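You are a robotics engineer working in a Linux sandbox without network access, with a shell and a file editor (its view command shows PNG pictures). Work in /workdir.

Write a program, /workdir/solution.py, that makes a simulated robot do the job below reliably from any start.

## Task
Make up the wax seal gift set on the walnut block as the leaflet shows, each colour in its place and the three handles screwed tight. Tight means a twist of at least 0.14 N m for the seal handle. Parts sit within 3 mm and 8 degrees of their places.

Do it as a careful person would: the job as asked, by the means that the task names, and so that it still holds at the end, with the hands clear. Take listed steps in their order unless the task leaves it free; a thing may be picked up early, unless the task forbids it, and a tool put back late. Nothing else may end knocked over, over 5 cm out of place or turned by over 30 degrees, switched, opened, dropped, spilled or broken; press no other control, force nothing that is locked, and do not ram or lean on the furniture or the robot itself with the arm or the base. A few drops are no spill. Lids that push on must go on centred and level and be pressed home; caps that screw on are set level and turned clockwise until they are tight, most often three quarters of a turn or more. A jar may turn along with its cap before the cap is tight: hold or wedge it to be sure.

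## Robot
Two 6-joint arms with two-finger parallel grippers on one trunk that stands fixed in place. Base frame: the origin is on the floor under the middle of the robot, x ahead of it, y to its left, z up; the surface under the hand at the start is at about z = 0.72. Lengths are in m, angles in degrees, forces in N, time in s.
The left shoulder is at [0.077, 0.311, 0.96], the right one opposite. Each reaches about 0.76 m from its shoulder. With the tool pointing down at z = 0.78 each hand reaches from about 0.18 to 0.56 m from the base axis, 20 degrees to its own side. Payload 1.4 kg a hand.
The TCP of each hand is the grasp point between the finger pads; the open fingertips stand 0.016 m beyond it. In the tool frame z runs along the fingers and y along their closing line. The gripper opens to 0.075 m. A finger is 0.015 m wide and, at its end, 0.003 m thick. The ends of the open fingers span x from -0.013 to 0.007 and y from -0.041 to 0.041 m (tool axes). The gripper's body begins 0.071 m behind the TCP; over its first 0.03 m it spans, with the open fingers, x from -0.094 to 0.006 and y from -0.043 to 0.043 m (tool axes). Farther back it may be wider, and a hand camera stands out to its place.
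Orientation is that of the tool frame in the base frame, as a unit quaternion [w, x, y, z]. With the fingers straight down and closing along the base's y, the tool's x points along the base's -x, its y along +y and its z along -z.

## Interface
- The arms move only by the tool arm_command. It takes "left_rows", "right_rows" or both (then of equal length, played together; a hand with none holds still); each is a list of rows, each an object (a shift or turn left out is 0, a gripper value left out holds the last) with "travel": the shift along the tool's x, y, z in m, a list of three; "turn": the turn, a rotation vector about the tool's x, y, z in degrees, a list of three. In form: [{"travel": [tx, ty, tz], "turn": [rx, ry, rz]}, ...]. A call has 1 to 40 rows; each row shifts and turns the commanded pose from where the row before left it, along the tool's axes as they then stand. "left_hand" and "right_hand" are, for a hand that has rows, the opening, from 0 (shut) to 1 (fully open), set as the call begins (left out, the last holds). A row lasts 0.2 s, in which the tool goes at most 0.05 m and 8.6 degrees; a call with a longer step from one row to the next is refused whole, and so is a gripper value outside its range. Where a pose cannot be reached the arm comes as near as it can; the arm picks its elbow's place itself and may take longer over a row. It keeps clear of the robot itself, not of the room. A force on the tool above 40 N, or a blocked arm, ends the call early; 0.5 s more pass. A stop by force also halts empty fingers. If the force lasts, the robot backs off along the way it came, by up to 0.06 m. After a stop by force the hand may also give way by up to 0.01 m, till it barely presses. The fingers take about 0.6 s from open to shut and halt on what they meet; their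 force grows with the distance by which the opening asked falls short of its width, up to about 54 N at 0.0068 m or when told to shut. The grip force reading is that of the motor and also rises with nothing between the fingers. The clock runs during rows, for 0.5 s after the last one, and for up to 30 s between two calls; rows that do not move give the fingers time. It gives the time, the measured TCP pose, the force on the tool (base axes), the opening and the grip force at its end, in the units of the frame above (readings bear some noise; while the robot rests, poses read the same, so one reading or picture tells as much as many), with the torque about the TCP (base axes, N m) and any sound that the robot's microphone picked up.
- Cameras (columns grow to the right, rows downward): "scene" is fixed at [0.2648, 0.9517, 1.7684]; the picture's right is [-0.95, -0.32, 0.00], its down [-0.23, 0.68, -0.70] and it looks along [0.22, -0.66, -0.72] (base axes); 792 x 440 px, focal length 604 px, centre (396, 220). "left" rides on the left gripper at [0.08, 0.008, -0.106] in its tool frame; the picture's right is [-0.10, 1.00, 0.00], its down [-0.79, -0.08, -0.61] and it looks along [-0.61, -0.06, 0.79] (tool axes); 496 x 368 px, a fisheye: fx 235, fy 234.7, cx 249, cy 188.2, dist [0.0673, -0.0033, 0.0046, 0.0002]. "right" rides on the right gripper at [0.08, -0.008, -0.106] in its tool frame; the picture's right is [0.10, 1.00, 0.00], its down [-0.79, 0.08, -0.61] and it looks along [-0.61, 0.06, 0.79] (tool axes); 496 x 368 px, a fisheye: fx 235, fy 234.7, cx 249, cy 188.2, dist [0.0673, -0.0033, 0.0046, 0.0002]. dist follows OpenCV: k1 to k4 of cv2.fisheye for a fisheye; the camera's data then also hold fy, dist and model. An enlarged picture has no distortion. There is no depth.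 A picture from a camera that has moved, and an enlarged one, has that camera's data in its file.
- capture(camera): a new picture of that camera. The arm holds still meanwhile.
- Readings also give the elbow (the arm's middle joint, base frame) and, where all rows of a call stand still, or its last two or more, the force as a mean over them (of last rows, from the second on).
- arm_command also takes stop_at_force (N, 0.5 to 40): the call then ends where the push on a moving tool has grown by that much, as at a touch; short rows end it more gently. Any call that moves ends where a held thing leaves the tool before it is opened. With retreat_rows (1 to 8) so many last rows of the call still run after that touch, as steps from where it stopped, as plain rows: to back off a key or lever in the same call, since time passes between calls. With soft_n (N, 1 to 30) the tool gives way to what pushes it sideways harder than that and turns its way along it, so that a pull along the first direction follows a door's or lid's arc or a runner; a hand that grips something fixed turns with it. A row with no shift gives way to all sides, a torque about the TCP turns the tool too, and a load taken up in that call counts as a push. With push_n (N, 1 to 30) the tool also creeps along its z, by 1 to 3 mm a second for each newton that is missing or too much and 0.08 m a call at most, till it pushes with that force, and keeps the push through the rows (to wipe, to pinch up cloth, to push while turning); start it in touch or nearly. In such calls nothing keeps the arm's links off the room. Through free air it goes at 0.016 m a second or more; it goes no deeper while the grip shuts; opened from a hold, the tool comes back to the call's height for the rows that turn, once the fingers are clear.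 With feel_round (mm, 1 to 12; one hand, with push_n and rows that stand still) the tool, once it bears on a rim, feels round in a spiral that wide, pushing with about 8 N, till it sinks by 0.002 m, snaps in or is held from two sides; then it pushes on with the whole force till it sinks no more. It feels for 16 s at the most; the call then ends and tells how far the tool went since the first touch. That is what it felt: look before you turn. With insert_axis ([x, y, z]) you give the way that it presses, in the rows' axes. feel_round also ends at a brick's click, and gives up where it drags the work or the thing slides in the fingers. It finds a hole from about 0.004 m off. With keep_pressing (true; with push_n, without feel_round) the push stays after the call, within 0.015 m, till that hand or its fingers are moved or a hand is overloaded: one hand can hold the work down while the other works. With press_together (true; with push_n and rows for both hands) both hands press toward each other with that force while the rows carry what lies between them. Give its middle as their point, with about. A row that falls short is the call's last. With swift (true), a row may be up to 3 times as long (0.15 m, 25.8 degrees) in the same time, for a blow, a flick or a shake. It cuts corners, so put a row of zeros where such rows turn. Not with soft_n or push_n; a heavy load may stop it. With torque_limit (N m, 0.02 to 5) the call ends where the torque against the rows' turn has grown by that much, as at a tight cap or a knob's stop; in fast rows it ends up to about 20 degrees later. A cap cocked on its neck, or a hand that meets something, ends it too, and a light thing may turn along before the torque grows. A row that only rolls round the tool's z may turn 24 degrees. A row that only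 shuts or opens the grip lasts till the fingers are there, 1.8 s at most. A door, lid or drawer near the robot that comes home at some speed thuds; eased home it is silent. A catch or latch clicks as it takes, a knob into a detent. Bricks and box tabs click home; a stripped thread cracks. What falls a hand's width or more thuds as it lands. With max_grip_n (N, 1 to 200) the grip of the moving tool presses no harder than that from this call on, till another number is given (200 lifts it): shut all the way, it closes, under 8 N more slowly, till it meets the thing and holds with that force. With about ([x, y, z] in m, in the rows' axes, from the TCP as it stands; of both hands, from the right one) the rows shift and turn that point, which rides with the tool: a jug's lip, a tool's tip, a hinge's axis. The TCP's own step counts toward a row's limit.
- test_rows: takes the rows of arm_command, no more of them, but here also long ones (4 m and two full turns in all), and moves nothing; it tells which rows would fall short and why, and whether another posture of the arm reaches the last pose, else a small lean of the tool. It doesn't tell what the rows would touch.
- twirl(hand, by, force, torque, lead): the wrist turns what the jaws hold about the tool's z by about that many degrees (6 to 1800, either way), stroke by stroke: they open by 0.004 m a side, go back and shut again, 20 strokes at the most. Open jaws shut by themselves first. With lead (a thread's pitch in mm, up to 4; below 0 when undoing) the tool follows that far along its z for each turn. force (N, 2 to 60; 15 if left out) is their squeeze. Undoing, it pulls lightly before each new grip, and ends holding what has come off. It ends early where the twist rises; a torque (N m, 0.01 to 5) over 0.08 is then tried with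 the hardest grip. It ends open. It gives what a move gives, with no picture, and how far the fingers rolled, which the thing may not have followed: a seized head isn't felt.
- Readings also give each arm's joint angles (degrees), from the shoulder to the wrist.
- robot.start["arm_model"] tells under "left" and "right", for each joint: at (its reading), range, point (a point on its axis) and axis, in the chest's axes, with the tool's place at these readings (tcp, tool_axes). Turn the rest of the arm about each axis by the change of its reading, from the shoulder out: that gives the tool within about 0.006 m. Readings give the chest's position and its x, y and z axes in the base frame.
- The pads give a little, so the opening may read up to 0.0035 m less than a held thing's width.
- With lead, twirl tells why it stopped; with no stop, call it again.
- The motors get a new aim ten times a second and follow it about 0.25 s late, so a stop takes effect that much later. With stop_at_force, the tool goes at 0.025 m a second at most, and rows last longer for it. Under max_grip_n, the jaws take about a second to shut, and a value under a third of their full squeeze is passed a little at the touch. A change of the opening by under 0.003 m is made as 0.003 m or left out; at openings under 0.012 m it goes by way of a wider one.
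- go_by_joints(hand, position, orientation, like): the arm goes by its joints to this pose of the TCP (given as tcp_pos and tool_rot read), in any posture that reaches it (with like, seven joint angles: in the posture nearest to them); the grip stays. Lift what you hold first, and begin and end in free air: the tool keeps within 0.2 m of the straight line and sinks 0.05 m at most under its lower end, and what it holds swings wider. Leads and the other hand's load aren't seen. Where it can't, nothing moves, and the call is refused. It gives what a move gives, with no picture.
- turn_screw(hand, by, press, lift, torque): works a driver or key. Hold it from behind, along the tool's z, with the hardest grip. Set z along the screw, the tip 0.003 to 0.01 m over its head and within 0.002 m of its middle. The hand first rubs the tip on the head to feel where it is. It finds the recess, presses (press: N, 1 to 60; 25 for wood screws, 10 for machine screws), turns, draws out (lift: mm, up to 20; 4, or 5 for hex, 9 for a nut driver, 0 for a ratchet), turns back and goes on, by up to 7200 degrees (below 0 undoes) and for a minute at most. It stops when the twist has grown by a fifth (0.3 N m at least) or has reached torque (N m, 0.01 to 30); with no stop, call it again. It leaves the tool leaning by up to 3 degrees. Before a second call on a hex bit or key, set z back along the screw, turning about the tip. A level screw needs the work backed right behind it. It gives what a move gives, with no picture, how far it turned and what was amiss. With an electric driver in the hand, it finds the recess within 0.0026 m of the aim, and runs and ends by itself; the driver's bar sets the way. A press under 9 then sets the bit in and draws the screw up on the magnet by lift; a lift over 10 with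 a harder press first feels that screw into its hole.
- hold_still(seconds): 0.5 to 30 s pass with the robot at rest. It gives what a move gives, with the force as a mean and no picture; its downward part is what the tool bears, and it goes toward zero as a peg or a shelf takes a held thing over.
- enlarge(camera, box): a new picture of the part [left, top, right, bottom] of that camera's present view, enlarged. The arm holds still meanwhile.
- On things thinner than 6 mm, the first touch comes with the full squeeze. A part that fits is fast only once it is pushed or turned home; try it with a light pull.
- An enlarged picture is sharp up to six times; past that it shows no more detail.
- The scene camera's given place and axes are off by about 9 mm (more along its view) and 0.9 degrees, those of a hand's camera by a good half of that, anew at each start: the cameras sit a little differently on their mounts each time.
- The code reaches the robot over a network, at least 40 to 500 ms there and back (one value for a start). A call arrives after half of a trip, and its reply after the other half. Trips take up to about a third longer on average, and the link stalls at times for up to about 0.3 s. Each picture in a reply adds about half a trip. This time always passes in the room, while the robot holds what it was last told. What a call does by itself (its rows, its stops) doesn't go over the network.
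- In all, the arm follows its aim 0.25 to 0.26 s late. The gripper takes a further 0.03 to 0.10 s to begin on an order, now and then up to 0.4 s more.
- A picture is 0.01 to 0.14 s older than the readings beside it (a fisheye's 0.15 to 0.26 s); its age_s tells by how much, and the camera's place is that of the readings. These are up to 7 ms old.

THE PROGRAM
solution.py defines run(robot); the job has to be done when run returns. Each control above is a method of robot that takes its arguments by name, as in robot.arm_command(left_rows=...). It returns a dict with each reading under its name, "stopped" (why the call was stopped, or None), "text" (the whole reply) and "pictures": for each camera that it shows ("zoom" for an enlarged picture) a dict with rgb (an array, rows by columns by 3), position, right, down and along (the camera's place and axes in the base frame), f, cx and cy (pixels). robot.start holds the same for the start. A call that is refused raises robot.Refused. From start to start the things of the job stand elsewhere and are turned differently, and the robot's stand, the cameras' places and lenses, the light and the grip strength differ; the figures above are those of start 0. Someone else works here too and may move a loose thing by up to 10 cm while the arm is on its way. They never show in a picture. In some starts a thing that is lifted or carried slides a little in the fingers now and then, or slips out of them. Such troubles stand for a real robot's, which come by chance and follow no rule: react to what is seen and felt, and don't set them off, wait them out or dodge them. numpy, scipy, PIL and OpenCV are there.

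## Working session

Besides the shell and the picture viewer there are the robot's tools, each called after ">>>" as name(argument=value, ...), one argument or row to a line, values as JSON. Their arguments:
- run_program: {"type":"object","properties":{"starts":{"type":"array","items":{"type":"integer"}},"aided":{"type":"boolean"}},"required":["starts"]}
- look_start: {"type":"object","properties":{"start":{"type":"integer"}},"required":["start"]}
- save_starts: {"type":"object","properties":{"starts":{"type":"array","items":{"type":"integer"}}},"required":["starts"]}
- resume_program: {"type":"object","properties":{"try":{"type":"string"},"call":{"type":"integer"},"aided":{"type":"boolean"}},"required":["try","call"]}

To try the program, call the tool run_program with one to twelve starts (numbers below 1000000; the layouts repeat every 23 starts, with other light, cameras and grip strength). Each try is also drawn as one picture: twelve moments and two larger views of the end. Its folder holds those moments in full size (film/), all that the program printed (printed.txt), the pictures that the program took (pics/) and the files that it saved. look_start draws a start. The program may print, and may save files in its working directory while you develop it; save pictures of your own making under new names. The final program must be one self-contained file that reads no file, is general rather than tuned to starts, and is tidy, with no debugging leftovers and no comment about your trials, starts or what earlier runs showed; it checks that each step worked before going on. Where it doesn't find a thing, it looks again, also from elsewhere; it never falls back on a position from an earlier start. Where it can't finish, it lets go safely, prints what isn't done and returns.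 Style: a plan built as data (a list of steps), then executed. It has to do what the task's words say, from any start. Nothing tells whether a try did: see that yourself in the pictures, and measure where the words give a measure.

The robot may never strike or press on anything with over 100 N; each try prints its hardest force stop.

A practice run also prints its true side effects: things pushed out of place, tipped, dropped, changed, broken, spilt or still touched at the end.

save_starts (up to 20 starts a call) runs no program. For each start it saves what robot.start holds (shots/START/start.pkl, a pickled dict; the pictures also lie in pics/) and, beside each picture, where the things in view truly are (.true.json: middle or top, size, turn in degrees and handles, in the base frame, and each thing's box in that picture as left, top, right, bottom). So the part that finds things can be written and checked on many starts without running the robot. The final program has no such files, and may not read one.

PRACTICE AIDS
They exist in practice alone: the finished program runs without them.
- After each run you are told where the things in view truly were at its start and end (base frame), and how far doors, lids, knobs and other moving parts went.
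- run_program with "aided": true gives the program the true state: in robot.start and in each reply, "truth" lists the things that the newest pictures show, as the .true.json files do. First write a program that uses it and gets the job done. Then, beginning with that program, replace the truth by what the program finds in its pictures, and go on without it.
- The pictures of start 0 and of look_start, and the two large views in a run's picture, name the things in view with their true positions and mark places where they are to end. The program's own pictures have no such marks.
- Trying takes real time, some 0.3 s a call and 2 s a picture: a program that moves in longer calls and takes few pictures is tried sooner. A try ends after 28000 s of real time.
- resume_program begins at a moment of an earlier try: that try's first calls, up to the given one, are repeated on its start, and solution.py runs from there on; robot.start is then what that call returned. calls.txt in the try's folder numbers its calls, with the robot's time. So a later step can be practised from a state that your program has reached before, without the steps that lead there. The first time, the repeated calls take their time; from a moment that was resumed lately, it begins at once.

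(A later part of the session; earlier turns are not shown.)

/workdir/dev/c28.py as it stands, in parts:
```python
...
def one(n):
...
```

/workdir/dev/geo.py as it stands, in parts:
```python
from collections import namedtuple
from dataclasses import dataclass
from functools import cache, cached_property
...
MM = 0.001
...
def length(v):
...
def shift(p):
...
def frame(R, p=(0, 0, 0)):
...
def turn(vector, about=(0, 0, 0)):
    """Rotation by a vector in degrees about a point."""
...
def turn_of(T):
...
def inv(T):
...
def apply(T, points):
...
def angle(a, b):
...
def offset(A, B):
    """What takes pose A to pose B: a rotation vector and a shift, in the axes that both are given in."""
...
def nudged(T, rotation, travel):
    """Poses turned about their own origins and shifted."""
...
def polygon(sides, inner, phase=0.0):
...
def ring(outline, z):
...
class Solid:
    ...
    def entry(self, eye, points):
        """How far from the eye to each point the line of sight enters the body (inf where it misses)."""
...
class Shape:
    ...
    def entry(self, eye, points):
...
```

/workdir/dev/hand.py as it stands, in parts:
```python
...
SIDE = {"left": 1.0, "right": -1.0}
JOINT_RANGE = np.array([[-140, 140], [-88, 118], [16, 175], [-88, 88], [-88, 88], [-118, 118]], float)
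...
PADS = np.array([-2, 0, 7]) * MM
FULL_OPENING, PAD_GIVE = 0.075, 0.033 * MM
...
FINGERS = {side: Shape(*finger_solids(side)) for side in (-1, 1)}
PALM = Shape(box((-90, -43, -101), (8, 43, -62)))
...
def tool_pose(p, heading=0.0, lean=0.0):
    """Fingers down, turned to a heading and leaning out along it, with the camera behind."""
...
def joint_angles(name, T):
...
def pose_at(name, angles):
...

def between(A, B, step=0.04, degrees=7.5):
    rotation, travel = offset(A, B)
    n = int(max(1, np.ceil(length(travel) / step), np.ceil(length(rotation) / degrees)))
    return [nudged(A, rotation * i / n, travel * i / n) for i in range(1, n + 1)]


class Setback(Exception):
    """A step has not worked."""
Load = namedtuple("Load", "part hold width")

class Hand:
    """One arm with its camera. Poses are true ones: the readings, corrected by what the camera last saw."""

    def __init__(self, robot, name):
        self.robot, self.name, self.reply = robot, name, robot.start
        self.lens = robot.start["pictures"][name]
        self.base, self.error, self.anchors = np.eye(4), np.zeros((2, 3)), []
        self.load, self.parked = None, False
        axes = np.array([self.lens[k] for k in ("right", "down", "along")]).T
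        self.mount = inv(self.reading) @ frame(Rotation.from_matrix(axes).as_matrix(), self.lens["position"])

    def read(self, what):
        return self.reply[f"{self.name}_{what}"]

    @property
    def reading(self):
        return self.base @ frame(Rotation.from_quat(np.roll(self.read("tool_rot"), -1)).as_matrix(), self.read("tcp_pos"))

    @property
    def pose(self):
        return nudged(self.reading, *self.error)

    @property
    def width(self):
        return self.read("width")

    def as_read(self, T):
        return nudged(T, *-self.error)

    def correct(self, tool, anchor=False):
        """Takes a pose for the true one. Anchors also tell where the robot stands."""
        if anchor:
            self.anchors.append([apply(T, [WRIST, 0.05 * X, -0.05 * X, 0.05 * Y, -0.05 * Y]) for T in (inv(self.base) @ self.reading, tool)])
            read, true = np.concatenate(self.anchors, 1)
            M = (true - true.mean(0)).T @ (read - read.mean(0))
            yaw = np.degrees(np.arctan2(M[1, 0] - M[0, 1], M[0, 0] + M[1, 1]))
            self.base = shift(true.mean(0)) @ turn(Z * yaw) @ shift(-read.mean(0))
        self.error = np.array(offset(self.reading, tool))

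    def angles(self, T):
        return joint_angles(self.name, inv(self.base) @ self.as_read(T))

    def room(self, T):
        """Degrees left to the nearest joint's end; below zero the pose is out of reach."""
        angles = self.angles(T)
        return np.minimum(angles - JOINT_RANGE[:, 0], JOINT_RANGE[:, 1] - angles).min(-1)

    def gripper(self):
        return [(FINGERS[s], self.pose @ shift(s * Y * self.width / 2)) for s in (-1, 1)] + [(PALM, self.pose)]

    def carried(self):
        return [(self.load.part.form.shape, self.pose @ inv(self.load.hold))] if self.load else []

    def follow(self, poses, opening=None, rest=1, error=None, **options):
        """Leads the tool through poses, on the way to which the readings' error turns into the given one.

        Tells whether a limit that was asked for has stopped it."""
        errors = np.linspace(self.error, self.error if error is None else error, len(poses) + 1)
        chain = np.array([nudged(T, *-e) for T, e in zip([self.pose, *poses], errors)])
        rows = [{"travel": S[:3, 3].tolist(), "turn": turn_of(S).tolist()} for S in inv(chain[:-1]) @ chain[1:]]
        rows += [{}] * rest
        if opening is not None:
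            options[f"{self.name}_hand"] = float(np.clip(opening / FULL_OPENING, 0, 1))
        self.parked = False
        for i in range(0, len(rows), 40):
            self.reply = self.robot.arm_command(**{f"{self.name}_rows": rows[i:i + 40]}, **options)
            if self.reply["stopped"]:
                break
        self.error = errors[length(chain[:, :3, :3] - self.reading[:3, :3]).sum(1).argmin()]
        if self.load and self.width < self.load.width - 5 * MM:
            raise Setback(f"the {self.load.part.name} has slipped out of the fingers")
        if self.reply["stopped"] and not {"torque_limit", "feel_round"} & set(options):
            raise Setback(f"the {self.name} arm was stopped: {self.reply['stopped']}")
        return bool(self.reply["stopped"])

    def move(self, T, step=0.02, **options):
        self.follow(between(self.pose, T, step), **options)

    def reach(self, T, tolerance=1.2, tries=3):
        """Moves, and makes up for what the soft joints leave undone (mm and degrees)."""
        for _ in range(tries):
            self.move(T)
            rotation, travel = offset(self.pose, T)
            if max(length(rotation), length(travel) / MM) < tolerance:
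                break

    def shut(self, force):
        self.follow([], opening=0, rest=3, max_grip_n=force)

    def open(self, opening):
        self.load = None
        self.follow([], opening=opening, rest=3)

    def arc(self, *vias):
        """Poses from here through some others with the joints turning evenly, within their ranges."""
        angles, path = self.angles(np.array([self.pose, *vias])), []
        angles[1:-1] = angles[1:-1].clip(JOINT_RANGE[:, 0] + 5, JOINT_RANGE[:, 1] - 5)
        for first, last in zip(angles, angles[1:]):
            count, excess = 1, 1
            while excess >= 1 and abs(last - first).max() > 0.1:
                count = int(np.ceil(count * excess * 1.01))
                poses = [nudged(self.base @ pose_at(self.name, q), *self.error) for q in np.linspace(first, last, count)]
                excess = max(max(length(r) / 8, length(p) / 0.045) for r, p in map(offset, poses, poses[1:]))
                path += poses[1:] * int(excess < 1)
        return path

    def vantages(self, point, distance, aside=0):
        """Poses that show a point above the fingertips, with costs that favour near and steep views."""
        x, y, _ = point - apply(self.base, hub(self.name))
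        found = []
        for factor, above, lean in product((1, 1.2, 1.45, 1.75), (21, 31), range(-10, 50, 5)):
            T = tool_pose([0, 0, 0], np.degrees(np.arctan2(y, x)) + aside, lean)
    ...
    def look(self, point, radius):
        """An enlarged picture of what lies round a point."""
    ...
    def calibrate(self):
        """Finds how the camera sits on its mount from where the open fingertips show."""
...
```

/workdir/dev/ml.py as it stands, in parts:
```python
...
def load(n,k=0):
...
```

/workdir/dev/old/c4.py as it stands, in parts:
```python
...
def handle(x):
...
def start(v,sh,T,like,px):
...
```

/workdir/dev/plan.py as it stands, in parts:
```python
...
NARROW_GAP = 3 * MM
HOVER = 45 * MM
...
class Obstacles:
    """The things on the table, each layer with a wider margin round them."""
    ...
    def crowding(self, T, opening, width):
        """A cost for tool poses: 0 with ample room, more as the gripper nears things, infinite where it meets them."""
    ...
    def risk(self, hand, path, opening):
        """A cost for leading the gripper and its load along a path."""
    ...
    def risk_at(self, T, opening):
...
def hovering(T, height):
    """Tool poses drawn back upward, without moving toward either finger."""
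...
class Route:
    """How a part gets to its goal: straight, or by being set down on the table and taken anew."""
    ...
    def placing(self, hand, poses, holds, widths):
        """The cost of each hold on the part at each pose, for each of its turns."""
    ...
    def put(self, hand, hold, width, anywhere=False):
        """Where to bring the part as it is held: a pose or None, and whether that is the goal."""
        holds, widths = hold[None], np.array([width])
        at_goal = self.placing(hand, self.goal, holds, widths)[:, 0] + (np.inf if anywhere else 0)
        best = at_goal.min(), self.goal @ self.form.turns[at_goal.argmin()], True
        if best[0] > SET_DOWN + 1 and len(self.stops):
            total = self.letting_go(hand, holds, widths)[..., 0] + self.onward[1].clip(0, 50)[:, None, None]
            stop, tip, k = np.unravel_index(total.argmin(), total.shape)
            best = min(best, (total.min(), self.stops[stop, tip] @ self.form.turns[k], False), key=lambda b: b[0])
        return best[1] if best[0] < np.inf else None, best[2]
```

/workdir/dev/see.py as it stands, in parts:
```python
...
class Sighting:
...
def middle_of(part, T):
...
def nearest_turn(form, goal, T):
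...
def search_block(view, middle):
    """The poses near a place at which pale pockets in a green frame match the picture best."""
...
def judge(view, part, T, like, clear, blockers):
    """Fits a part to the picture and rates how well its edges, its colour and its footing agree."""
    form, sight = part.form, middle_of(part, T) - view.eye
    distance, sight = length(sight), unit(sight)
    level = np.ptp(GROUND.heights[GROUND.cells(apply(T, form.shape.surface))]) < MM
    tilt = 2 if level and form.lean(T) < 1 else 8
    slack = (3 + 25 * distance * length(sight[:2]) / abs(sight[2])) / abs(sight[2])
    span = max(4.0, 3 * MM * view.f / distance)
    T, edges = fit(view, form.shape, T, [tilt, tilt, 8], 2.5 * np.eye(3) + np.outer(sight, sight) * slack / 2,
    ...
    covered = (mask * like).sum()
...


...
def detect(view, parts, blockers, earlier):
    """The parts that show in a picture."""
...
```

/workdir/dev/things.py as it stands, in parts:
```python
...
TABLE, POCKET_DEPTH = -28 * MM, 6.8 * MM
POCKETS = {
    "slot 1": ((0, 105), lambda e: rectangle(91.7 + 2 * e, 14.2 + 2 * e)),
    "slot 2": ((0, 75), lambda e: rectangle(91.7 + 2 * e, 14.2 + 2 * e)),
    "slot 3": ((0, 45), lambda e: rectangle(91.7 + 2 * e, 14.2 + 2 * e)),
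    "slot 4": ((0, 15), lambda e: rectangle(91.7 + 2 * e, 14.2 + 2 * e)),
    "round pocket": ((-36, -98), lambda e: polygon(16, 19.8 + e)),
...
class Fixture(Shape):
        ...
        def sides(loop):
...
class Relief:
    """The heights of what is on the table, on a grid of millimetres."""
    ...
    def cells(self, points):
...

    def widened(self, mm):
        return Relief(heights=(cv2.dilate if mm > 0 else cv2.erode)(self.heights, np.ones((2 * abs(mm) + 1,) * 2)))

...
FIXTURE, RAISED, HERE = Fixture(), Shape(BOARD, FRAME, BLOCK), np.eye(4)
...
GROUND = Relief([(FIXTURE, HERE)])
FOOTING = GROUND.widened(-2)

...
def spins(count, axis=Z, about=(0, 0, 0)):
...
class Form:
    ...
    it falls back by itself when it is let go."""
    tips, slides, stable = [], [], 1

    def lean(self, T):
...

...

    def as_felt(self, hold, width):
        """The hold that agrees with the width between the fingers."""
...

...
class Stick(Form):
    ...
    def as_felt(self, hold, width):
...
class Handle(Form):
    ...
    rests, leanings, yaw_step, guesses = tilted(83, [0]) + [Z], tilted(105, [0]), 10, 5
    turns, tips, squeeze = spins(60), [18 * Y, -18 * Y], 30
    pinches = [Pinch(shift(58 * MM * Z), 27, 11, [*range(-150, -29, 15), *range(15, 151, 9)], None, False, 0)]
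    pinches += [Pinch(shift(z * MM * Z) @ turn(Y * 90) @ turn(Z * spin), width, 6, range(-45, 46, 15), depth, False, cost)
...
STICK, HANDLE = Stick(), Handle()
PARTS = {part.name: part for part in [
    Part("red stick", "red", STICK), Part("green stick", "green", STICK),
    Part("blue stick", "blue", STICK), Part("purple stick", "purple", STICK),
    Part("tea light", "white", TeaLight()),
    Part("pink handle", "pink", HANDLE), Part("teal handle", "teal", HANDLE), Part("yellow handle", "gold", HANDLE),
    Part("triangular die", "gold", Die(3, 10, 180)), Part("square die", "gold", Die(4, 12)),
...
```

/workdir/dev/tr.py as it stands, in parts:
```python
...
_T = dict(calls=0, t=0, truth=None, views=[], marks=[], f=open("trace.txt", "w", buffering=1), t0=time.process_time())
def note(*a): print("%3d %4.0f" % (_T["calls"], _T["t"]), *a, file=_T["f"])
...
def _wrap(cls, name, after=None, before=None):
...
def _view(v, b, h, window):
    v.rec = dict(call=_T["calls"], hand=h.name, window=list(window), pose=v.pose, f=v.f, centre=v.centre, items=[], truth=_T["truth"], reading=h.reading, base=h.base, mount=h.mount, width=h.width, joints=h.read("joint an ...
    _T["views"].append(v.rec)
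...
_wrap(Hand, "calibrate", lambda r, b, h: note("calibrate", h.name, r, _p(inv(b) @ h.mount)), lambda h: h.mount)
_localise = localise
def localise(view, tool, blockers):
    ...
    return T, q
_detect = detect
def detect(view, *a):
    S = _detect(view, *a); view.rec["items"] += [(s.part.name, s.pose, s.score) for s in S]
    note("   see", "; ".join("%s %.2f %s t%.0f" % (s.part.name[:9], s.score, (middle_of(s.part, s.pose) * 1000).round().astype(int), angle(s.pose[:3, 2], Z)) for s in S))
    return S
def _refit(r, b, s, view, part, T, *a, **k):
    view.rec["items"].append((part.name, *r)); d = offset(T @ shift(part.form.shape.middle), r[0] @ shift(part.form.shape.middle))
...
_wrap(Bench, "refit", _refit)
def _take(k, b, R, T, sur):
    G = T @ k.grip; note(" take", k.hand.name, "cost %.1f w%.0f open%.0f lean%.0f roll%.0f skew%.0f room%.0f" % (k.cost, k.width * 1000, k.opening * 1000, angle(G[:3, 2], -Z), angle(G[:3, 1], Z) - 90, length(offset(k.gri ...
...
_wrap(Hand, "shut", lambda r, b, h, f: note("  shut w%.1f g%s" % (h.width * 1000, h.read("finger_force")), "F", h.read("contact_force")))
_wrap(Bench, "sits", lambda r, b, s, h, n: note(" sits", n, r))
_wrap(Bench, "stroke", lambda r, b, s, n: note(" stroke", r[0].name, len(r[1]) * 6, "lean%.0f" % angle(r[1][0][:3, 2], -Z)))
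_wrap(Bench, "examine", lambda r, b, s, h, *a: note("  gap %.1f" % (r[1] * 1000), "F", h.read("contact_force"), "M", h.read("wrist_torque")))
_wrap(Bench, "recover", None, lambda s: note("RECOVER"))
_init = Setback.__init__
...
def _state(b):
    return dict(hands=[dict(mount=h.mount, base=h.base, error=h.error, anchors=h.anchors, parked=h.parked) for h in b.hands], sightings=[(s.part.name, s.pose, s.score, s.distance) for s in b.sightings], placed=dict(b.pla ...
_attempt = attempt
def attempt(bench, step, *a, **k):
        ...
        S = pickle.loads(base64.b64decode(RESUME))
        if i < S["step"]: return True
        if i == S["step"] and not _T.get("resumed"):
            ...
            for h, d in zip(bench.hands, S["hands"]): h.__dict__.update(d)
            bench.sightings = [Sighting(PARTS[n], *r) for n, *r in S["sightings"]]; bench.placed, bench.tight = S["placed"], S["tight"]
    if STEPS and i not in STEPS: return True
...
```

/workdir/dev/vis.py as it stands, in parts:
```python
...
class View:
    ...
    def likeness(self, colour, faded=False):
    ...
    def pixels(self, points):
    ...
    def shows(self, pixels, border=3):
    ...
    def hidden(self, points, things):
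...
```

```bash
cd /workdir/dev; export OMP_NUM_THREADS=1; python3 - <<'EOF'
s=open('hand.py').read()
s=s.replace('''def between(A, B''','''def bent(name, T, by):
    """Where a tool pose goes when the joints turn on by some degrees."""
    angles = joint_angles(name, T)
    return pose_at(name, angles + by) @ inv(pose_at(name, angles)) @ T


def between(A, B''')
a=s.index('class Hand:'); b=s.index('    def shut(')
s=s[:a]+'''class Hand:
    """One arm with its camera.

    Its poses are true ones in the block's frame. They follow from the readings by where the robot stands (base),
    what the joints' readings lack (bias) and what the last picture showed beyond that (error)."""

    def __init__(self, robot, name):
        self.robot, self.name, self.reply = robot, name, robot.start
        self.lens = robot.start["pictures"][name]
        self.base, self.bias, self.error = np.eye(4), np.zeros(6), np.zeros((2, 3))
        self.doubt, self.anchors = np.diag([30.0, 30, 30, 5, 3, 3, 3, 3, 3]) ** 2, []
        self.aim, self.load, self.parked = self.reading, None, False
        axes = np.array([self.lens[k] for k in ("right", "down", "along")]).T
        self.mount = inv(self.reading) @ frame(Rotation.from_matrix(axes).as_matrix(), self.lens["position"])

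    def read(self, what):
        return self.reply[f"{self.name}_{what}"]

    @property
    def reading(self):
        return frame(Rotation.from_quat(np.roll(self.read("tool_rot"), -1)).as_matrix(), self.read("tcp_pos"))

    @property
    def pose(self):
        return nudged(self.reckoned(), *self.error)

    @property
    def width(self):
        return self.read("width")

    @property
    def holding(self):
        return self.load is not None and self.width > 3 * MM

    def reckoned(self, more=0):
        return self.base @ bent(self.name, self.reading, self.bias + more)

    def as_read(self, T):
        return bent(self.name, inv(self.base) @ nudged(T, *-self.error), -self.bias)

    def correct(self, tool, anchor):
        """Takes a pose for the true one. An anchor in a new posture also improves base and bias, by a Kalman step."""
        def gap(T):
            rotation, travel = offset(self.reckoned(), T)
            return np.r_[travel / MM, rotation]

        angles, at_ease = joint_angles(self.name, self.reading), length(offset(self.reading, self.aim)[1]) < 4 * MM
        if anchor and at_ease and all(abs(angles - other).max() > 8 for other in self.anchors):
            H = np.c_[np.eye(6)[:, :3], np.transpose([gap(self.reckoned(more)) for more in np.eye(6)])]
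            gain = self.doubt @ H.T @ inv(H @ self.doubt @ H.T + np.diag([1.5] * 3 + [0.45] * 3) ** 2)
            step = gain @ gap(tool)
            self.base, self.bias = shift(step[:3] * MM) @ self.base, self.bias + step[3:]
            self.doubt = self.doubt - gain @ H @ self.doubt
            self.anchors.append(angles)
        self.error = np.array(offset(self.reckoned(), tool))

    def angles(self, T):
        return joint_angles(self.name, inv(self.base) @ T) - self.bias

    def room(self, T):
        """Degrees left to the nearest joint's end or to the robot's body; below zero the pose is out of reach."""
        angles = self.angles(T)
        inward = -SIDE[self.name] * angles[..., 0]
        body = np.minimum(70 - inward, 170 - angles[..., 2] - np.maximum(inward, 12))
        return np.minimum(np.minimum(angles - JOINT_RANGE[:, 0], JOINT_RANGE[:, 1] - angles).min(-1), body)

    def gripper(self):
        return [(FINGERS[s], self.pose @ shift(s * Y * self.width / 2)) for s in (-1, 1)] + [(PALM, self.pose)]

    def carried(self):
        return [(self.load.part.form.shape, self.pose @ inv(self.load.hold))] if self.load else []

    def follow(self, poses, opening=None, rest=1, pressing=False, **options):
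        """Leads the tool through poses, and tells whether a limit that was asked for has stopped it.

        In free air, a part of what the tool lags behind its aim is made up for from then on."""
        chain = [self.aim]
        for T in poses:
            chain += between(chain[-1], self.as_read(T), 0.048, 8.4)
        rows = [{"travel": S[:3, 3].tolist(), "turn": turn_of(S).tolist()} for S in inv(chain)[:-1] @ np.array(chain)[1:]]
        rows += [{}] * rest
        if opening is not None:
            options[f"{self.name}_hand"] = float(np.clip(opening / FULL_OPENING, 0, 1))
        self.parked = False
        for i in range(0, len(rows), 40):
            self.reply = self.robot.arm_command(**{f"{self.name}_rows": rows[i:i + 40]}, **options)
            if self.reply["stopped"]:
                break
        stopped = self.reply["stopped"]
        self.aim = self.reading if stopped else chain[-1]
        if len(poses) and not pressing:
            rotation, travel = offset(self.reading, self.aim)
            self.aim = nudged(self.reading, (0.7 * rotation).clip(-0.6, 0.6), (0.7 * travel).clip(-2 * MM, 2 * MM))
        if self.load and abs(self.width - self.load.width) > 5 * MM:
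            self.load = self.load._replace(width=self.width)
            raise Setback(f"the {self.load.part.name} has slipped")
        if stopped and not {"torque_limit", "stop_at_force"} & set(options):
            raise Setback(f"the {self.name} arm was stopped: {stopped}")
        return bool(stopped)

    def move(self, T, step=0.02, **options):
        return self.follow(between(self.pose, T, step), **options)

'''+s[b:]
s=s.replace('''                poses = [nudged(self.base @ pose_at(self.name, q), *self.error) for q in np.linspace(first, last, count)]''','''                poses = [self.base @ pose_at(self.name, q + self.bias) for q in np.linspace(first, last, count)]''')
open('hand.py','w').write(s)

s=open('things.py').read()
s=s.replace('''    def widened(self, mm):''','''    def pocketed(self):
        heights = self.heights.copy()
        for middle, outline in POCKETS.values():
            cv2.fillConvexPoly(heights, np.int32(np.rint(outline(0) + middle + self.HALF))[:, ::-1], -POCKET_DEPTH)
        return Relief(heights=heights)

    def widened(self, mm):''')
s=s.replace('''FOOTING = GROUND.widened(-2)''','''SURFACE = GROUND.pocketed()
FOOTING = SURFACE.widened(-2)''')
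open('things.py','w').write(s)
s=open('see.py').read()
s=s.replace("level = np.ptp(GROUND.heights[GROUND.cells(","level = np.ptp(SURFACE.heights[SURFACE.cells(")
open('see.py','w').write(s)
s=open('plan.py').read()
s=s.replace("at_goal = self.placing(hand, self.goal, holds, widths)[:, 0]","at_goal = self.placing(hand, shift(3 * MM * Z) @ self.goal, holds, widths)[:, 0]")
open('plan.py','w').write(s)
EOF
cat > work.py <<'EOF'


# ---------------------------------------------------------------- the work

LIKELY, CLOSE = 0.25, 0.3
ON_STUD, SCREWED_HOME, STUD_TOP = 21 * MM, 16 * MM, 25 * MM
STROKE_OPENING, STROKE_GRIP, STROKE_PRESS, TWIST = 43 * MM, 40, 5 * MM, 0.25


def seat_of(pocket):
    return shift(np.r_[np.array(POCKETS[pocket][0]) * MM, -POCKET_DEPTH])


def highest_corner(form, T, goal):
    """How far the underside of a part is above where it belongs, at the most."""
    home = apply(nearest_turn(form, goal, T), form.shape.corners)
    return (apply(T, form.shape.corners) - home)[home[:, 2] < goal[2, 3] + MM, 2].max()


def alike(T, other, mm, degrees):
    """Which tool poses are near another one."""
    trace = (T[..., :3, :3] * other[:3, :3]).sum((-1, -2))
    return (length(T[..., :3, 3] - other[:3, 3]) < mm * MM) & (trace > 1 + 2 * np.cos(np.radians(degrees)))


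def resting_pose(hand):
    return hand.base @ tool_pose([0.3, 0.45 * SIDE[hand.name], 0.96])


class Bench:
    """The two hands, and what they know of the things on the table."""

    def __init__(self, robot):
        self.hands = [Hand(robot, name) for name in SIDE]
        self.sightings, self.placed, self.upset, self.failed_grips = [], {}, set(), []

    def fixed(self, but=()):
        return [(PARTS[name].form.shape, T) for name, T in self.placed.items() if name not in but]

    def loose(self, but=None):
        return [(s.part.form.shape, s.pose) for s in self.sightings if s is not but and s.score > LIKELY]

    def things(self):
        return self.fixed() + self.loose()

    # Getting about

    def travel(self, hand, T, opening=None):
        """Brings a hand to a pose, with the other hand out of the way."""
        for other in self.hands:
            if other is not hand:
                self.park(other)
        self.fly(hand, T, opening)

    def fly(self, hand, T, opening=None):
        """Moves as high over the things as it has to."""
        obstacles, hand.error = Obstacles(self.things()), np.zeros((2, 3))
        paths = [hand.arc(*[shift(Z * max(0, level - P[2, 3])) @ P for P in (hand.pose, T)], T)
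                 for level in (-1, 0.06, 0.1, 0.14, 0.19)]
        hand.follow(min(paths, key=lambda path: obstacles.risk(hand, path, max(opening or 0, hand.width))), opening)

    def park(self, hand):
        if not hand.parked:
            self.fly(hand, resting_pose(hand))
            hand.parked = True

    def withdraw(self, hand):
        hand.move(hovering(hand.pose, HOVER))

    # Looking

    def observe(self, hand, point, radius):
        """Takes a picture, and corrects the hand's pose by the block if that shows in it."""
        view = hand.look(point, radius)
        tool, shown = localise(view, hand.pose, hand.gripper() + hand.carried() + self.things())
        if shown:
            hand.correct(tool, anchor=shown > 0.25)
            view.pose = tool @ hand.mount
        return view

    def search(self, hand, point, radius):
        """Looks for loose parts round a point and brings the sightings up to date."""
        view, blockers = self.observe(hand, point, radius), hand.gripper() + self.fixed()
        found = detect(view, [p for p in PARTS.values() if p.name not in self.placed], blockers, self.sightings)

        def in_plain_view(s):
            corners = apply(s.pose, s.part.form.shape.corners)
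            return (length(corners - view.eye).max() < CLOSE + 0.05 and view.shows(view.pixels(corners), 15).all()
                    and view.hidden(corners + 4 * MM * Z, blockers + [(RAISED, HERE)]).mean() < 0.2)

        def worth(s):
            return s.score / (s.distance + 0.3)

        self.sightings = [s for s in self.sightings if not in_plain_view(s)]
        for new in found:
            rivals = [s for s in self.sightings if s not in found and s.part.colour == new.part.colour
                      and length(middle_of(s.part, s.pose) - middle_of(new.part, new.pose))
                      < 0.55 * (s.part.form.shape.radius + new.part.form.shape.radius)]
            if all(worth(new) > 0.8 * worth(s) for s in rivals):
                self.sightings = [s for s in self.sightings if s not in rivals] + [new]
        return found

    def face(self, point, distance, aside=0):
        """Brings the hand that has the best view of a point there."""
        things, options = self.fixed() + [(RAISED, HERE)], []
        things = [(shape, T) for shape, T in things if shape.distance(apply(inv(T), point)) > 0]
        obstacles = Obstacles(self.things())
        for hand in self.hands:
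            across = max(0, -SIDE[hand.name] * apply(inv(hand.base), point)[1])
            for cost, T in hand.vantages(point, distance, aside):
                eye = (T @ hand.mount)[:3, 3]
                cost += any(shape.entry(apply(inv(P), eye), apply(inv(P), point[None])) < 0.9 for shape, P in things)
                cost += 10 * obstacles.risk_at(T, hand.width) + 0.3 * hand.parked + 3 * across
                options.append((cost, hand, T))
        if not options:
            return None
        _, hand, T = min(options, key=lambda o: o[0])
        self.travel(hand, T)
        return hand

    def look_at(self, point, distance, radius, aside=0):
        hand = self.face(point, distance, aside)
        return self.search(hand, point, radius) if hand else []

    def take_bearings(self, hand, point, distance, aside):
        """Searches a picture for the whole block, and tells whether the hand has learnt from it."""
        for _, T in hand.vantages(point, distance, aside)[:1]:
            hand.follow(hand.arc(T))
            view = hand.look(point, 0.19)
            block, score = max((fit(view, FIXTURE, T, 3, 10, hand.gripper(), view.likeness("pale"), 14)
                                for T in search_block(view, point)), key=lambda f: f[1])
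            if score > 0.45:
                tool = inv(block) @ hand.pose
                if not hand.anchors:
                    hand.base = inv(shift(block[:3, 3]) @ turn(Z * np.degrees(np.arctan2(block[1, 0], block[0, 0]))))
                hand.correct(tool, anchor=True)
                hand.error = np.zeros((2, 3))
                return True
        return False

    def find_block(self):
        """Each hand finds how its camera sits, and sees the block from several sides."""
        for hand in self.hands:
            hand.follow(hand.arc(resting_pose(hand)), FULL_OPENING)
        for hand in self.hands:
            calibrated = bool(hand.anchors) or hand.calibrate()
            for x, y, aside in ((0.54, 0.03, 0), (0.54, 0.03, 20), (0.5, 0.2, 0), (0.5, -0.12, 0), (0.38, 0.03, 0)):
                point = np.array([x, y * SIDE[hand.name], 0.72 - TABLE])
                if not calibrated:
                    hand.follow(hand.arc(tool_pose([0.35, point[1] + 0.15 * SIDE[hand.name], 0.96], aside)))
                    calibrated = hand.calibrate()
                if calibrated and not hand.anchors:
                    self.take_bearings(hand, point, 0.42, aside)
            if not hand.anchors:
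                raise Setback("the block was not found")
            for distance, aside in ((0.32, 35), (0.32, -35), (0.25, 0)):
                self.take_bearings(hand, np.zeros(3), distance, aside * SIDE[hand.name])
            self.park(hand)

    def survey(self, aside=0):
        for x, y in ((0.11, 0.13), (0.11, 0.39), (-0.16, 0.39), (-0.16, 0.13),
                     (-0.16, -0.13), (-0.16, -0.39), (0.11, -0.39), (0.11, -0.13)):
            self.look_at(np.array([x, y, -15 * MM]), 0.36, 0.165, aside)

    def find(self, part):
        """Looks closely wherever a part may be, from several sides, till it is seen well."""
        for aside, enough in ((0, 0.38), (35, 0.32), (-35, 0.26)):
            tried = []
            if aside:
                self.survey(aside / 2)
            for _ in range(5):
                leads = [s for s in self.sightings if s.part.colour == part.colour
                         and all(length(middle_of(s.part, s.pose) - p) > 0.03 for p in tried)]
                if not leads:
                    break
                lead = max(leads, key=lambda s: s.score + 1 if s.part is part else s.distance - s.score)
                spot = middle_of(lead.part, lead.pose)
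                found = self.look_at(spot, 0.2, 0.06 if lead.score > LIKELY else 0.12, aside)
                good = [s for s in found if s.part is part and s.score > enough]
                if good:
                    return max(good, key=lambda s: s.score)
                near = [s for s in found if s.part.colour == part.colour and length(middle_of(s.part, s.pose) - spot) < 0.03]
                if not any(s.score > LIKELY for s in near):
                    self.look_at(spot, 0.34, 0.17, aside)
                tried.append(spot)
        raise Setback(f"the {part.name} was not found")

    def watch(self, hand, point=None):
        """Looks how the part sits in the fingers, and tells its pose."""
        part, hold, _ = hand.load
        point = middle_of(part, hand.pose @ inv(hold)) if point is None else point
        view = self.observe(hand, point, part.form.shape.radius + 0.03)
        T, closing, pads = hand.pose @ inv(hold), hand.pose[:3, 1], apply(hand.pose, 10 * MM * Z)
        turns = 1.5 * np.eye(3) + 7 * np.outer(closing, closing) + 7 * np.outer(T[:3, 2], T[:3, 2])
        shifts = 3 * np.eye(3) - 2 * np.outer(closing, closing)
        slid = [shift(hand.pose[:3, :3] @ [x * MM, 0, z * MM]) @ turn(closing * swung, pads)
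                for x, z in ((0, 0), (7, 0), (-7, 0), (0, 6)) for swung in (0, 15, -15)]
        for starts, enough in (((HERE,), 0.55), (slid, 0.22)):
            seen, score = refit(view, part, T, hand.gripper() + self.fixed(), turns, shifts, apply(inv(T), pads), starts)
            if score > enough:
                hand.load = hand.load._replace(hold=inv(seen) @ hand.pose)
                return seen
        raise Setback(f"the {part.name} does not show in the fingers")

    def sits(self, view, hand, name):
        """Whether a picture shows a part where it was put."""
        part, goal = PARTS[name], self.placed[name]
        T, score = refit(view, part, goal, hand.gripper() + self.fixed([name]), 3, [1.5, 1.5, 3])
        return score > 0.3 and astray(view, part.form, T, goal) < part.form.play

    def check(self, *names):
        """Looks whether parts are in their places, from other sides too where that is in doubt."""
        places = {name: middle_of(PARTS[name], self.placed[name]) for name in names if name in self.placed}
        amiss = []
        for half in (-1, 1):
            doubtful = [name for name in places if places[name][1] * half > 0]
            for aside in (0, 35, -35):
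                middle = np.mean([places[name] for name in doubtful], 0) if doubtful else None
                if doubtful and (hand := self.face(middle, 0.24, aside)):
                    view = self.observe(hand, middle, 0.085)
                    doubtful = [name for name in doubtful if not self.sits(view, hand, name)]
            amiss += doubtful
        for name in amiss:
            seal = [other for other in self.placed if length(self.placed[other][:2, 3] - places[name][:2]) < 0.01]
            if len(seal) > 1:
                self.upset.update(seal)
            else:
                self.lose(PARTS[name], self.placed[name])
        if amiss:
            raise Setback(f"not in place: {', '.join(amiss)}")

    def lose(self, part, T):
        """Notes where to look first for a part that is loose."""
        self.placed.pop(part.name, None)
        self.upset.add(part.name)
        middle = middle_of(part, T)
        self.sightings.append(Sighting(part, shift(Z * min(0, 0.03 - GROUND.gap(middle))) @ T, LIKELY, CLOSE))

    # Handling

    def approach(self, part, goal):
        """Brings an open hand over a part, ready for a grip from which there is a way to the goal."""
        seen, hand = self.find(part), None
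        for _ in range(6):
            def surcharge(candidate, T):
                failed = sum(3.0 * alike(T, other, 25, 25) for other in self.failed_grips)
                return failed - (0 if candidate is not hand else 1.5 * alike(hovering(T, HOVER), hand.pose, 20, 14))

            route = Route(part.form, goal, self.hands, Obstacles(self.fixed() + self.loose(but=seen)))
            take = route.take(seen.pose, surcharge)
            if take.cost == np.inf:
                raise Setback(f"there is no way to grip the {part.name}")
            over = hovering(seen.pose @ take.grip, HOVER)
            if take.hand is hand and alike(over, hand.pose, 20, 14):
                return take, seen, route
            hand = take.hand
            self.travel(hand, over, take.opening)
            found = self.search(hand, middle_of(part, seen.pose), 0.075)
            found = [s for s in found if s.part is part and s.score > max(LIKELY, 0.5 * seen.score)]
            if found:
                seen = max(found, key=lambda s: s.score)
            else:
                self.failed_grips.append(seen.pose @ take.grip)
                self.lose(part, seen.pose)
                seen, hand = self.find(part), None
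        raise Setback(f"the {part.name} is not seen the same way twice")

    def pick_up(self, part, goal):
        take, seen, route = self.approach(part, goal)
        hand, grip = take.hand, seen.pose @ take.grip
        self.failed_grips.append(grip)
        hand.move(hovering(grip, 24 * MM), opening=take.opening)
        hand.move(grip, 5 * MM, stop_at_force=10)
        hand.shut(part.form.squeeze)
        width = hand.width + part.form.squeeze * PAD_GIVE
        if abs(width - take.width) > 3.5 * MM:
            raise Setback(f"the fingers have missed the {part.name}")
        hand.load = Load(part, part.form.as_felt(take.hold, width), width)
        self.sightings = [s for s in self.sightings if s is not seen and (s.part is not part or s.score > LIKELY)]
        hand.move(shift(0.015 * Z) @ hovering(hand.pose, HOVER - 0.015))
        self.watch(hand)
        self.failed_grips.pop()
        return hand, route

    def release(self, hand):
        hand.open(hand.load.width + 2 * NARROW_GAP + MM)
        self.withdraw(hand)

    def set_down(self, hand, T):
        part, hold, _ = hand.load
        self.travel(hand, shift(Z * 0.04) @ T @ hold)
        with suppress(Setback):
            self.watch(hand)
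        hand.move(shift(Z * 0.02) @ T @ hand.load.hold)
        hand.move(shift(-Z * 1.5 * MM) @ T @ hand.load.hold, 4 * MM, stop_at_force=8, pressing=True)
        self.release(hand)
        self.lose(part, T)

    def fetch(self, part, goal):
        """Gets a part into a hand in such a way that it can be put at its goal."""
        for _ in range(5):
            hand, route = self.pick_up(part, goal)
            T, arrived = route.put(hand, hand.load.hold, hand.load.width)
            if T is None:
                raise Setback(f"the {part.name} is held awkwardly")
            if arrived:
                return hand, T
            self.set_down(hand, T)
        raise Setback(f"the {part.name} does not come to lie handily")

    def insert(self, hand, goal, depth):
        """Lines the held part up over its goal, where a rim stands this high, and lowers it home.

        If it catches on the rim, the next tries rub it round in a small circle there."""
        part, obstacles = hand.load.part, Obstacles(self.things())
        spot = middle_of(part, goal)

        def above(height):
            return shift(Z * height) @ goal @ hand.load.hold

        self.travel(hand, above(depth + 25 * MM))
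        T = self.watch(hand)
        for rub in (0, 0, 2, 3):
            goal = nearest_turn(part.form, goal, T)
            if hand.room(above(0)) < 2 or obstacles.crowding(above(depth - MM)[None], *np.full((2, 1), hand.width)) == np.inf:
                break
            hand.move(above(depth + 4 * MM), 8 * MM)
            self.watch(hand, spot)
            circle = [shift(p * MM) @ above(depth - 2.5 * MM) for p in ring(polygon(8, rub), 0)] if rub else []
            down = [above(height) for height in np.linspace(depth + 4 * MM, -3 * MM, 7)]
            hand.follow(down[:4] + circle + down[4:], pressing=True)
            T = self.watch(hand, spot)
            if highest_corner(part.form, T, goal) < depth - 2 * MM and length(middle_of(part, T)[:2] - spot[:2]) < 2.5 * MM:
                return goal
        raise Setback(f"the {part.name} does not go in")

    def put(self, name, goal, depth):
        part = PARTS[name]
        hand, goal = self.fetch(part, goal)
        self.placed[name] = self.insert(hand, goal, depth)
        self.sightings = [s for s in self.sightings if s.part is not part]
        self.release(hand)
        return hand

    def lay(self, name, pocket):
        if name not in self.placed:
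            hand, part = self.put(name, seat_of(pocket), POCKET_DEPTH), PARTS[name]
            view = self.observe(hand, middle_of(part, self.placed[name]), part.form.shape.radius + 0.03)
            if not self.sits(view, hand, name):
                self.check(name)

    def recover(self):
        """After a setback, sets down what is still held and takes the hands out of the things."""
        for hand in self.hands:
            if hand.holding:
                with suppress(Setback):
                    self.put_aside(hand)
            if hand.holding:
                with suppress(Setback):
                    hand.move(shift(Z * (TABLE - hand.pose[2, 3])) @ hand.pose, 5 * MM, stop_at_force=8, pressing=True)
            if hand.load:
                self.lose(hand.load.part, hand.carried()[0][1])
            if hand.anchors and not hand.parked:
                with suppress(Setback):
                    hand.open(max(hand.width + 8 * MM, 15 * MM))
                    self.withdraw(hand)

    def put_aside(self, hand):
        hand.move(shift(Z * 0.03) @ hand.pose)
        part, hold, width = hand.load
        T, _ = Route(part.form, HERE, self.hands, Obstacles(self.things())).put(hand, hold, width, anywhere=True)
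        if T is not None:
            self.set_down(hand, T)

    # Screwing

    def stroke(self, name):
        """The hand and the poses for the longest clockwise stroke round a standing handle."""
        obstacles, options = Obstacles(self.fixed([name]) + self.loose()), []
        bulb = shift(np.r_[self.placed[name][:2, 3], 58 * MM + (ON_STUD + SCREWED_HOME) / 2 - POCKET_DEPTH])
        for hand, lean in product(self.hands, range(10, 61, 5)):
            poses = np.array([bulb @ tool_pose([0, 0, 0], heading, lean) @ shift(-PADS) for heading in range(720, 0, -6)])
            free = hand.room(poses) > 14
            free[free] = obstacles.crowding(poses[free], *np.outer([STROKE_OPENING, 27 * MM], np.ones(free.sum()))) < 2.5
            ends = np.flatnonzero(np.diff(np.r_[False, free, False])).reshape(-1, 2)
            for first, last in ends:
                spare = max(0, last - first - 25) // 2
                options.append((min(last - first, 25) - lean / 8, hand, list(poses[first + spare:last - spare])))
        _, hand, poses = max(options, key=lambda o: o[0], default=(0, None, []))
        if len(poses) < 6:
            raise Setback(f"there is no room to turn the {name}")
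        return hand, poses

    def examine(self, hand, name, die):
        """Looks at a handle on its die: how far the die is astray, and the gap between the two."""
        seat, blockers = self.placed[die], hand.gripper() + self.fixed([name, die])
        view = self.observe(hand, seat[:3, 3] + 0.03 * Z, 0.055)
        hand.error = np.zeros((2, 3))
        D, _ = refit(view, PARTS[die], seat, blockers + [(HANDLE.shape, self.placed[name])], 4, [0.7, 0.7, 3], np.zeros(3))
        H, shown = refit(view, PARTS[name], D @ inv(seat) @ self.placed[name], blockers, 3, [0.4, 0.4, 3], np.zeros(3))
        if shown < LIKELY:
            self.lose(PARTS[name], self.placed[name])
            raise Setback(f"the {name} has come off")
        gap = (inv(D) @ H)[2, 3] - SCREWED_HOME
        self.placed[name] = seat @ shift(Z * np.clip(SCREWED_HOME + gap, SCREWED_HOME, ON_STUD))
        return astray(view, PARTS[die].form, D, seat), gap

    def screw_on(self, name, die):
        """Sets a handle on its die's stud and turns it stroke by stroke, till it has twice withstood the twist."""
        if die not in self.placed:
            raise Setback(f"the {die} is not in its pocket")
        if name not in self.placed:
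            self.put(name, self.placed[die] @ shift(Z * ON_STUD), STUD_TOP - ON_STUD)
        hand, poses = self.stroke(name)
        for end in (-1, 0):
            self.travel(hand, hovering(poses[end], HOVER), STROKE_OPENING)
            self.examine(hand, name, die)
        hand.move(poses[0], 10 * MM)
        stops = 0
        for _ in range(12 + 400 // len(poses)):
            hand.shut(STROKE_GRIP)
            if abs(hand.width - 26 * MM) > 3 * MM:
                raise Setback(f"the fingers have missed the {name}")
            stopped = hand.follow(shift(-Z * STROKE_PRESS) @ np.array(poses), pressing=True, torque_limit=TWIST)
            done = max(range(len(poses)), key=lambda i: (poses[i][:3, :3] * hand.pose[:3, :3]).sum())
            hand.open(STROKE_OPENING)
            _, gap = self.examine(hand, name, die)
            stops = (stops + 1) * (stopped and gap < 1.5 * MM)
            if stops > 1 and done < 6:
                self.placed[name] = self.placed[die] @ shift(Z * SCREWED_HOME)
                return self.withdraw(hand)
            hand.follow(poses[done::-1])
        raise Setback(f"the {name} does not get tight")
EOF
cat > job.py <<'EOF'


# ---------------------------------------------------------------- the job

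Step = namedtuple("Step", "aim action arguments", defaults=[()])

STICKS = {"red stick": "slot 1", "green stick": "slot 2", "blue stick": "slot 3", "purple stick": "slot 4"}
LIGHT = {"tea light": "round pocket"}
DIES = {f"{shape} die": f"{shape} pocket" for shape in ("square", "hexagonal", "triangular")}
SEALS = {"teal handle": "square die", "pink handle": "hexagonal die", "yellow handle": "triangular die"}

PLAN = [
    Step("the block found", Bench.find_block),
    Step("the table looked over", Bench.survey),
    *[Step(f"the {name} in {slot}", Bench.lay, (name, slot)) for name, slot in STICKS.items()],
    Step("the sticks checked", Bench.check, (*STICKS,)),
    *[Step(f"the {name} in the {pocket}", Bench.lay, (name, pocket)) for name, pocket in {**LIGHT, **DIES}.items()],
    Step("the tea light and the dies checked", Bench.check, (*LIGHT, *DIES)),
    *[Step(f"the {name} tight on the {die}", Bench.screw_on, (name, die)) for name, die in SEALS.items()],
    Step("the whole set checked", Bench.check, (*PARTS,)),
]
TRIES = 6


def attempt(bench, step, troubles):
    try:
        step.action(bench, *step.arguments)
        return True
    except troubles as trouble:
        print(f"Setback on the way to {step.aim}: {trouble}")
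        with suppress(*troubles):
            bench.recover()
        return False


def run(robot):
    """Always does the first step that is still open; a part that comes loose opens its steps again."""
    bench, troubles = Bench(robot), (Setback, robot.Refused)
    done, tries = set(), dict.fromkeys(PLAN, TRIES)
    while step := next((s for s in (PLAN if PLAN[0] in done else PLAN[:1]) if s not in done and tries[s]), None):
        tries[step] -= 1
        worked = attempt(bench, step, troubles)
        done = {s for s in done if bench.upset.isdisjoint(s.arguments)} | ({step} if worked else set())
        bench.upset.clear()
    for hand in bench.hands:
        with suppress(*troubles):
            if hand.anchors:
                bench.park(hand)
    for step in PLAN:
        if step not in done:
            print(f"Not done: {step.aim}")
EOF
python3 - <<'EOF'
s=open('geo.py').read()
s=s.replace("from dataclasses import","from contextlib import suppress\nfrom dataclasses import"); open('geo.py','w').write(s)
s=open('things.py').read()
s=s.replace("    tips, slides, stable = [], [], 1\n","    tips, slides, stable, play = [], [], 1, 2.5 * MM\n")
s=s.replace("    turns, tips, squeeze = spins(60), [18 * Y, -18 * Y], 30\n","    turns, tips, squeeze, play = spins(60), [18 * Y, -18 * Y], 30, 4 * MM\n")
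open('things.py','w').write(s)

s=open('tr.py').read()
s=s.replace("base=h.base, mount","base=h.base, bias=h.bias, mount")
a=s.index('_localise = '); b=s.index('_detect = ')
s=s[:a]+'''_localise, _fit = localise, fit
def fit(*a, **k):
    r = _fit(*a, **k); _T["q"] = max(_T.get("q", 0), r[1]); return r
def localise(view, tool, blockers):
    _T["q"] = 0; T, shown = _localise(view, tool, blockers); r, p = offset(tool, T)
    if _T["q"]: note("   loc q%.2f shown%.2f" % (_T["q"], shown), r, p * 1000)
    view.rec["loc"], view.rec["shown"], view.rec["blockers"] = _T["q"], shown, len(blockers)
    if shown: view.rec["pose"] = T @ view.rec["mount"]
    return T, shown
def _learnt(r, b, h, tool, anchor):
    if len(h.anchors) > b[0]: note("   anchor", h.name, len(h.anchors), "innov", b[1][0], b[1][1] * 1000, "bias", h.bias, "base", inv(h.base)[:3, 3] * 1000)
_wrap(Hand, "correct", _learnt, lambda h, tool, anchor: (len(h.anchors), offset(h.reckoned(), tool)))
'''+s[b:]
s=s.replace('''(s.part.name[:9], s.score, (middle_of(s.part, s.pose) * 1000).round().astype(int), angle(s.pose[:3, 2], Z)) for s in S))''','''(s.part.name[:9], s.score, (middle_of(s.part, s.pose) * 1000).round().astype(int), angle(s.pose[:3, 2], Z)) + (" " + _near(s.part, s.pose)) * bool(s.distance < .3 and s.score > .4) for s in S))''')
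a=s.index('def _refit('); b=s.index('def _take(')
s=s[:a]+'''_refit, _astray = refit, astray
def refit(view, part, T, *a, **k):
    r = _refit(view, part, T, *a, **k)
    view.rec["items"].append((part.name, *r)); d = offset(T @ shift(part.form.shape.middle), r[0] @ shift(part.form.shape.middle))
    note("   fit", part.name, "q%.2f" % r[1], "at", r[0][:3, 3] * 1000, "t%.1f" % angle(r[0][:3, 2], Z), "moved", d[0], d[1] * 1000, _near(part, r[0]))
    return r
def astray(*a):
    r = _T["astray"] = _astray(*a); return r
def _near(part, T):
    if not _T["truth"]: return ""
    B = [t for v in _T["views"] for t in v["truth"] or [] if "walnut" in t["name"]]
    if not B: return ""
    o = np.array(B[0]["centre"]) + [0, 0, .01]; c = middle_of(part, T)
    t = min([t for t in _T["truth"] if part.name.split()[-1] in t["name"]], key=lambda t: length(t["centre"] - o - c), default=None)
    return "" if t is None else "TRUE%s t%s" % (((t["centre"] - o - c) * 1000).round().astype(int), t["tilt"])
'''+s[b:]
s=s.replace('''lambda r, b, s, h, n: note(" sits", n, r))''','''lambda r, b, s, v, h, n: note(" sits", n, r, "%.1f" % (_T.get("astray", 0) * 1000)))''')
s=s.replace('''note("  gap %.1f" % (r[1] * 1000), "F"''','''note("  gap %.1f astray %.1f" % (r[1] * 1000, r[0] * 1000), "F"''')
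s=s.replace('''_wrap(Bench, "recover"''','''_wrap(Hand, "follow", lambda r, b, h, poses, *a, **k: k.get("pressing") and note("  pressed", offset(poses[-1], h.pose)[1] * 1000, offset(poses[-1], h.pose)[0], "F", h.read("contact_force"), "M", h.read("wrist_torque"), "w%.1f" % (h.width * 1000)))
_wrap(Bench, "recover"''')
s=s.replace("error=h.error, anchors=h.anchors, parked=h.parked)","error=h.error, bias=h.bias, doubt=h.doubt, aim=h.aim, anchors=list(h.anchors), parked=h.parked)").replace(", tight=set(b.tight))",")").replace('bench.placed, bench.tight = S["placed"], S["tight"]','bench.placed = S["placed"]')
s=s.replace('if i < S["step"]: return True','if i < S["step"] and not _T.get("resumed"): return True')
open('tr.py','w').write(s)
EOF
grep -n "_near" tr.py | cut -c1-120; python3 build.py limit=6; cat c28.py | head -50
```

```text
54:    note("   see", "; ".join("%s %.2f %s t%.0f" % (s.part.name[:9], s.score, (middle_of(s.part, s.pose) * 1000).round
60:    note("   fit", part.name, "q%.2f" % r[1], "at", r[0][:3, 3] * 1000, "t%.1f" % angle(r[0][:3, 2], Z), "moved", d[0
64:def _near(part, T):
from c24 import *
class FakeHand(Hand):
    def __init__(s,name,B): s.name=name; s.base=inv(B); s.error=(np.zeros(3),np.zeros(3))
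GOALS={'red stick':'slot 1','green stick':'slot 2','blue stick':'slot 3','purple stick':'slot 4','tea light':'round pocket','triangular die':'triangular pocket','square die':'square pocket','hexagonal die':'hexagonal pocket','yellow handle':'triangular pocket','teal handle':'square pocket','pink handle':'hexagonal pocket'}
def layout(n):
    TR=data(n)[1]; best={}
    for f in ('close','survey'):
        for m,i,t,S in pickle.load(open('/tmp/det_%s.pkl'%f,'rb')):
            if m!=n: continue
            for name,T,s in S:
                c=middle_of(PARTS[name],T); key,tc,tilt=min(TR,key=lambda x:length(x[1]-c))
                if key not in name or length(tc-c)>.02: continue
                mt=angle(T[:3,2],Z)
                if key=='stick':
                    if tilt==90 and abs(mt-90)>45: T=T@turn(X*90,STICK.shape.middle); mt=90
                    mt=min(mt,180-mt)
                s-=abs(mt-tilt)/50+length(tc-c)*10
                T=shift(-Z*GROUND.widened(-1).gap(apply(T,PARTS[name].form.shape.surface)).min().clip(-.003,.003))@T
                if s>best.get(name,(-9,))[0]: best[name]=(s,T)
    return {k:v[1] for k,v in best.items()}
def one(n):
    B=PB[n][1]; hands=[FakeHand(h,B) for h in SIDE]; W=layout(n); out='%d:'%n
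    for name,pocket in GOALS.items():
        if name not in W: out+=' MISSING '+name; continue
        if len(sys.argv)>1 and sys.argv[1] not in name: W[name]=shift(np.r_[POCKETS[pocket][0],-6.8]*MM); continue
        part=PARTS[name]; goal=shift(np.r_[POCKETS[pocket][0],-6.8+21*('handle' in name)]*MM); T=W.pop(name); t=time.time()
        R=Route(part.form,goal,hands,Obstacles([(PARTS[k].form.shape,v) for k,v in W.items()])); s=''
        for _ in range(4):
            k=R.take(T,lambda h,T:0); G=T@k.grip
            s+='%s%.1f(w%d%s l%d r%d a%d d%.0f)'%(k.hand.name[0],k.cost if k.cost<99 else 99,k.width*1000,'' if np.allclose(k.grip,k.hold) else ' skew%d'%length(offset(k.grip,k.hold)[0]),angle(G[:3,2],-Z),k.hand.room(G),angle(G[:3,1],Z)-90,16-apply(inv(k.hold),56*MM*Z)[2]*1000)
            if k.cost==np.inf: break
            T,final=R.put(k.hand,k.hold,k.width)
            if final or T is None: break
            T=min(R.stops[:,0],key=lambda P:length(middle_of(part,P)-middle_of(part,T))*1000+part.form.apart(P,T)); s+='>'
        if '>' in s or 'skew' in s or k.cost>3: out+='\n   %s %s %.0fs'%(name,s,time.time()-t)
        W[name]=goal
    return out
if __name__=='__main__':
    for o in Pool(2).map(one,range(12)): print(o)
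```

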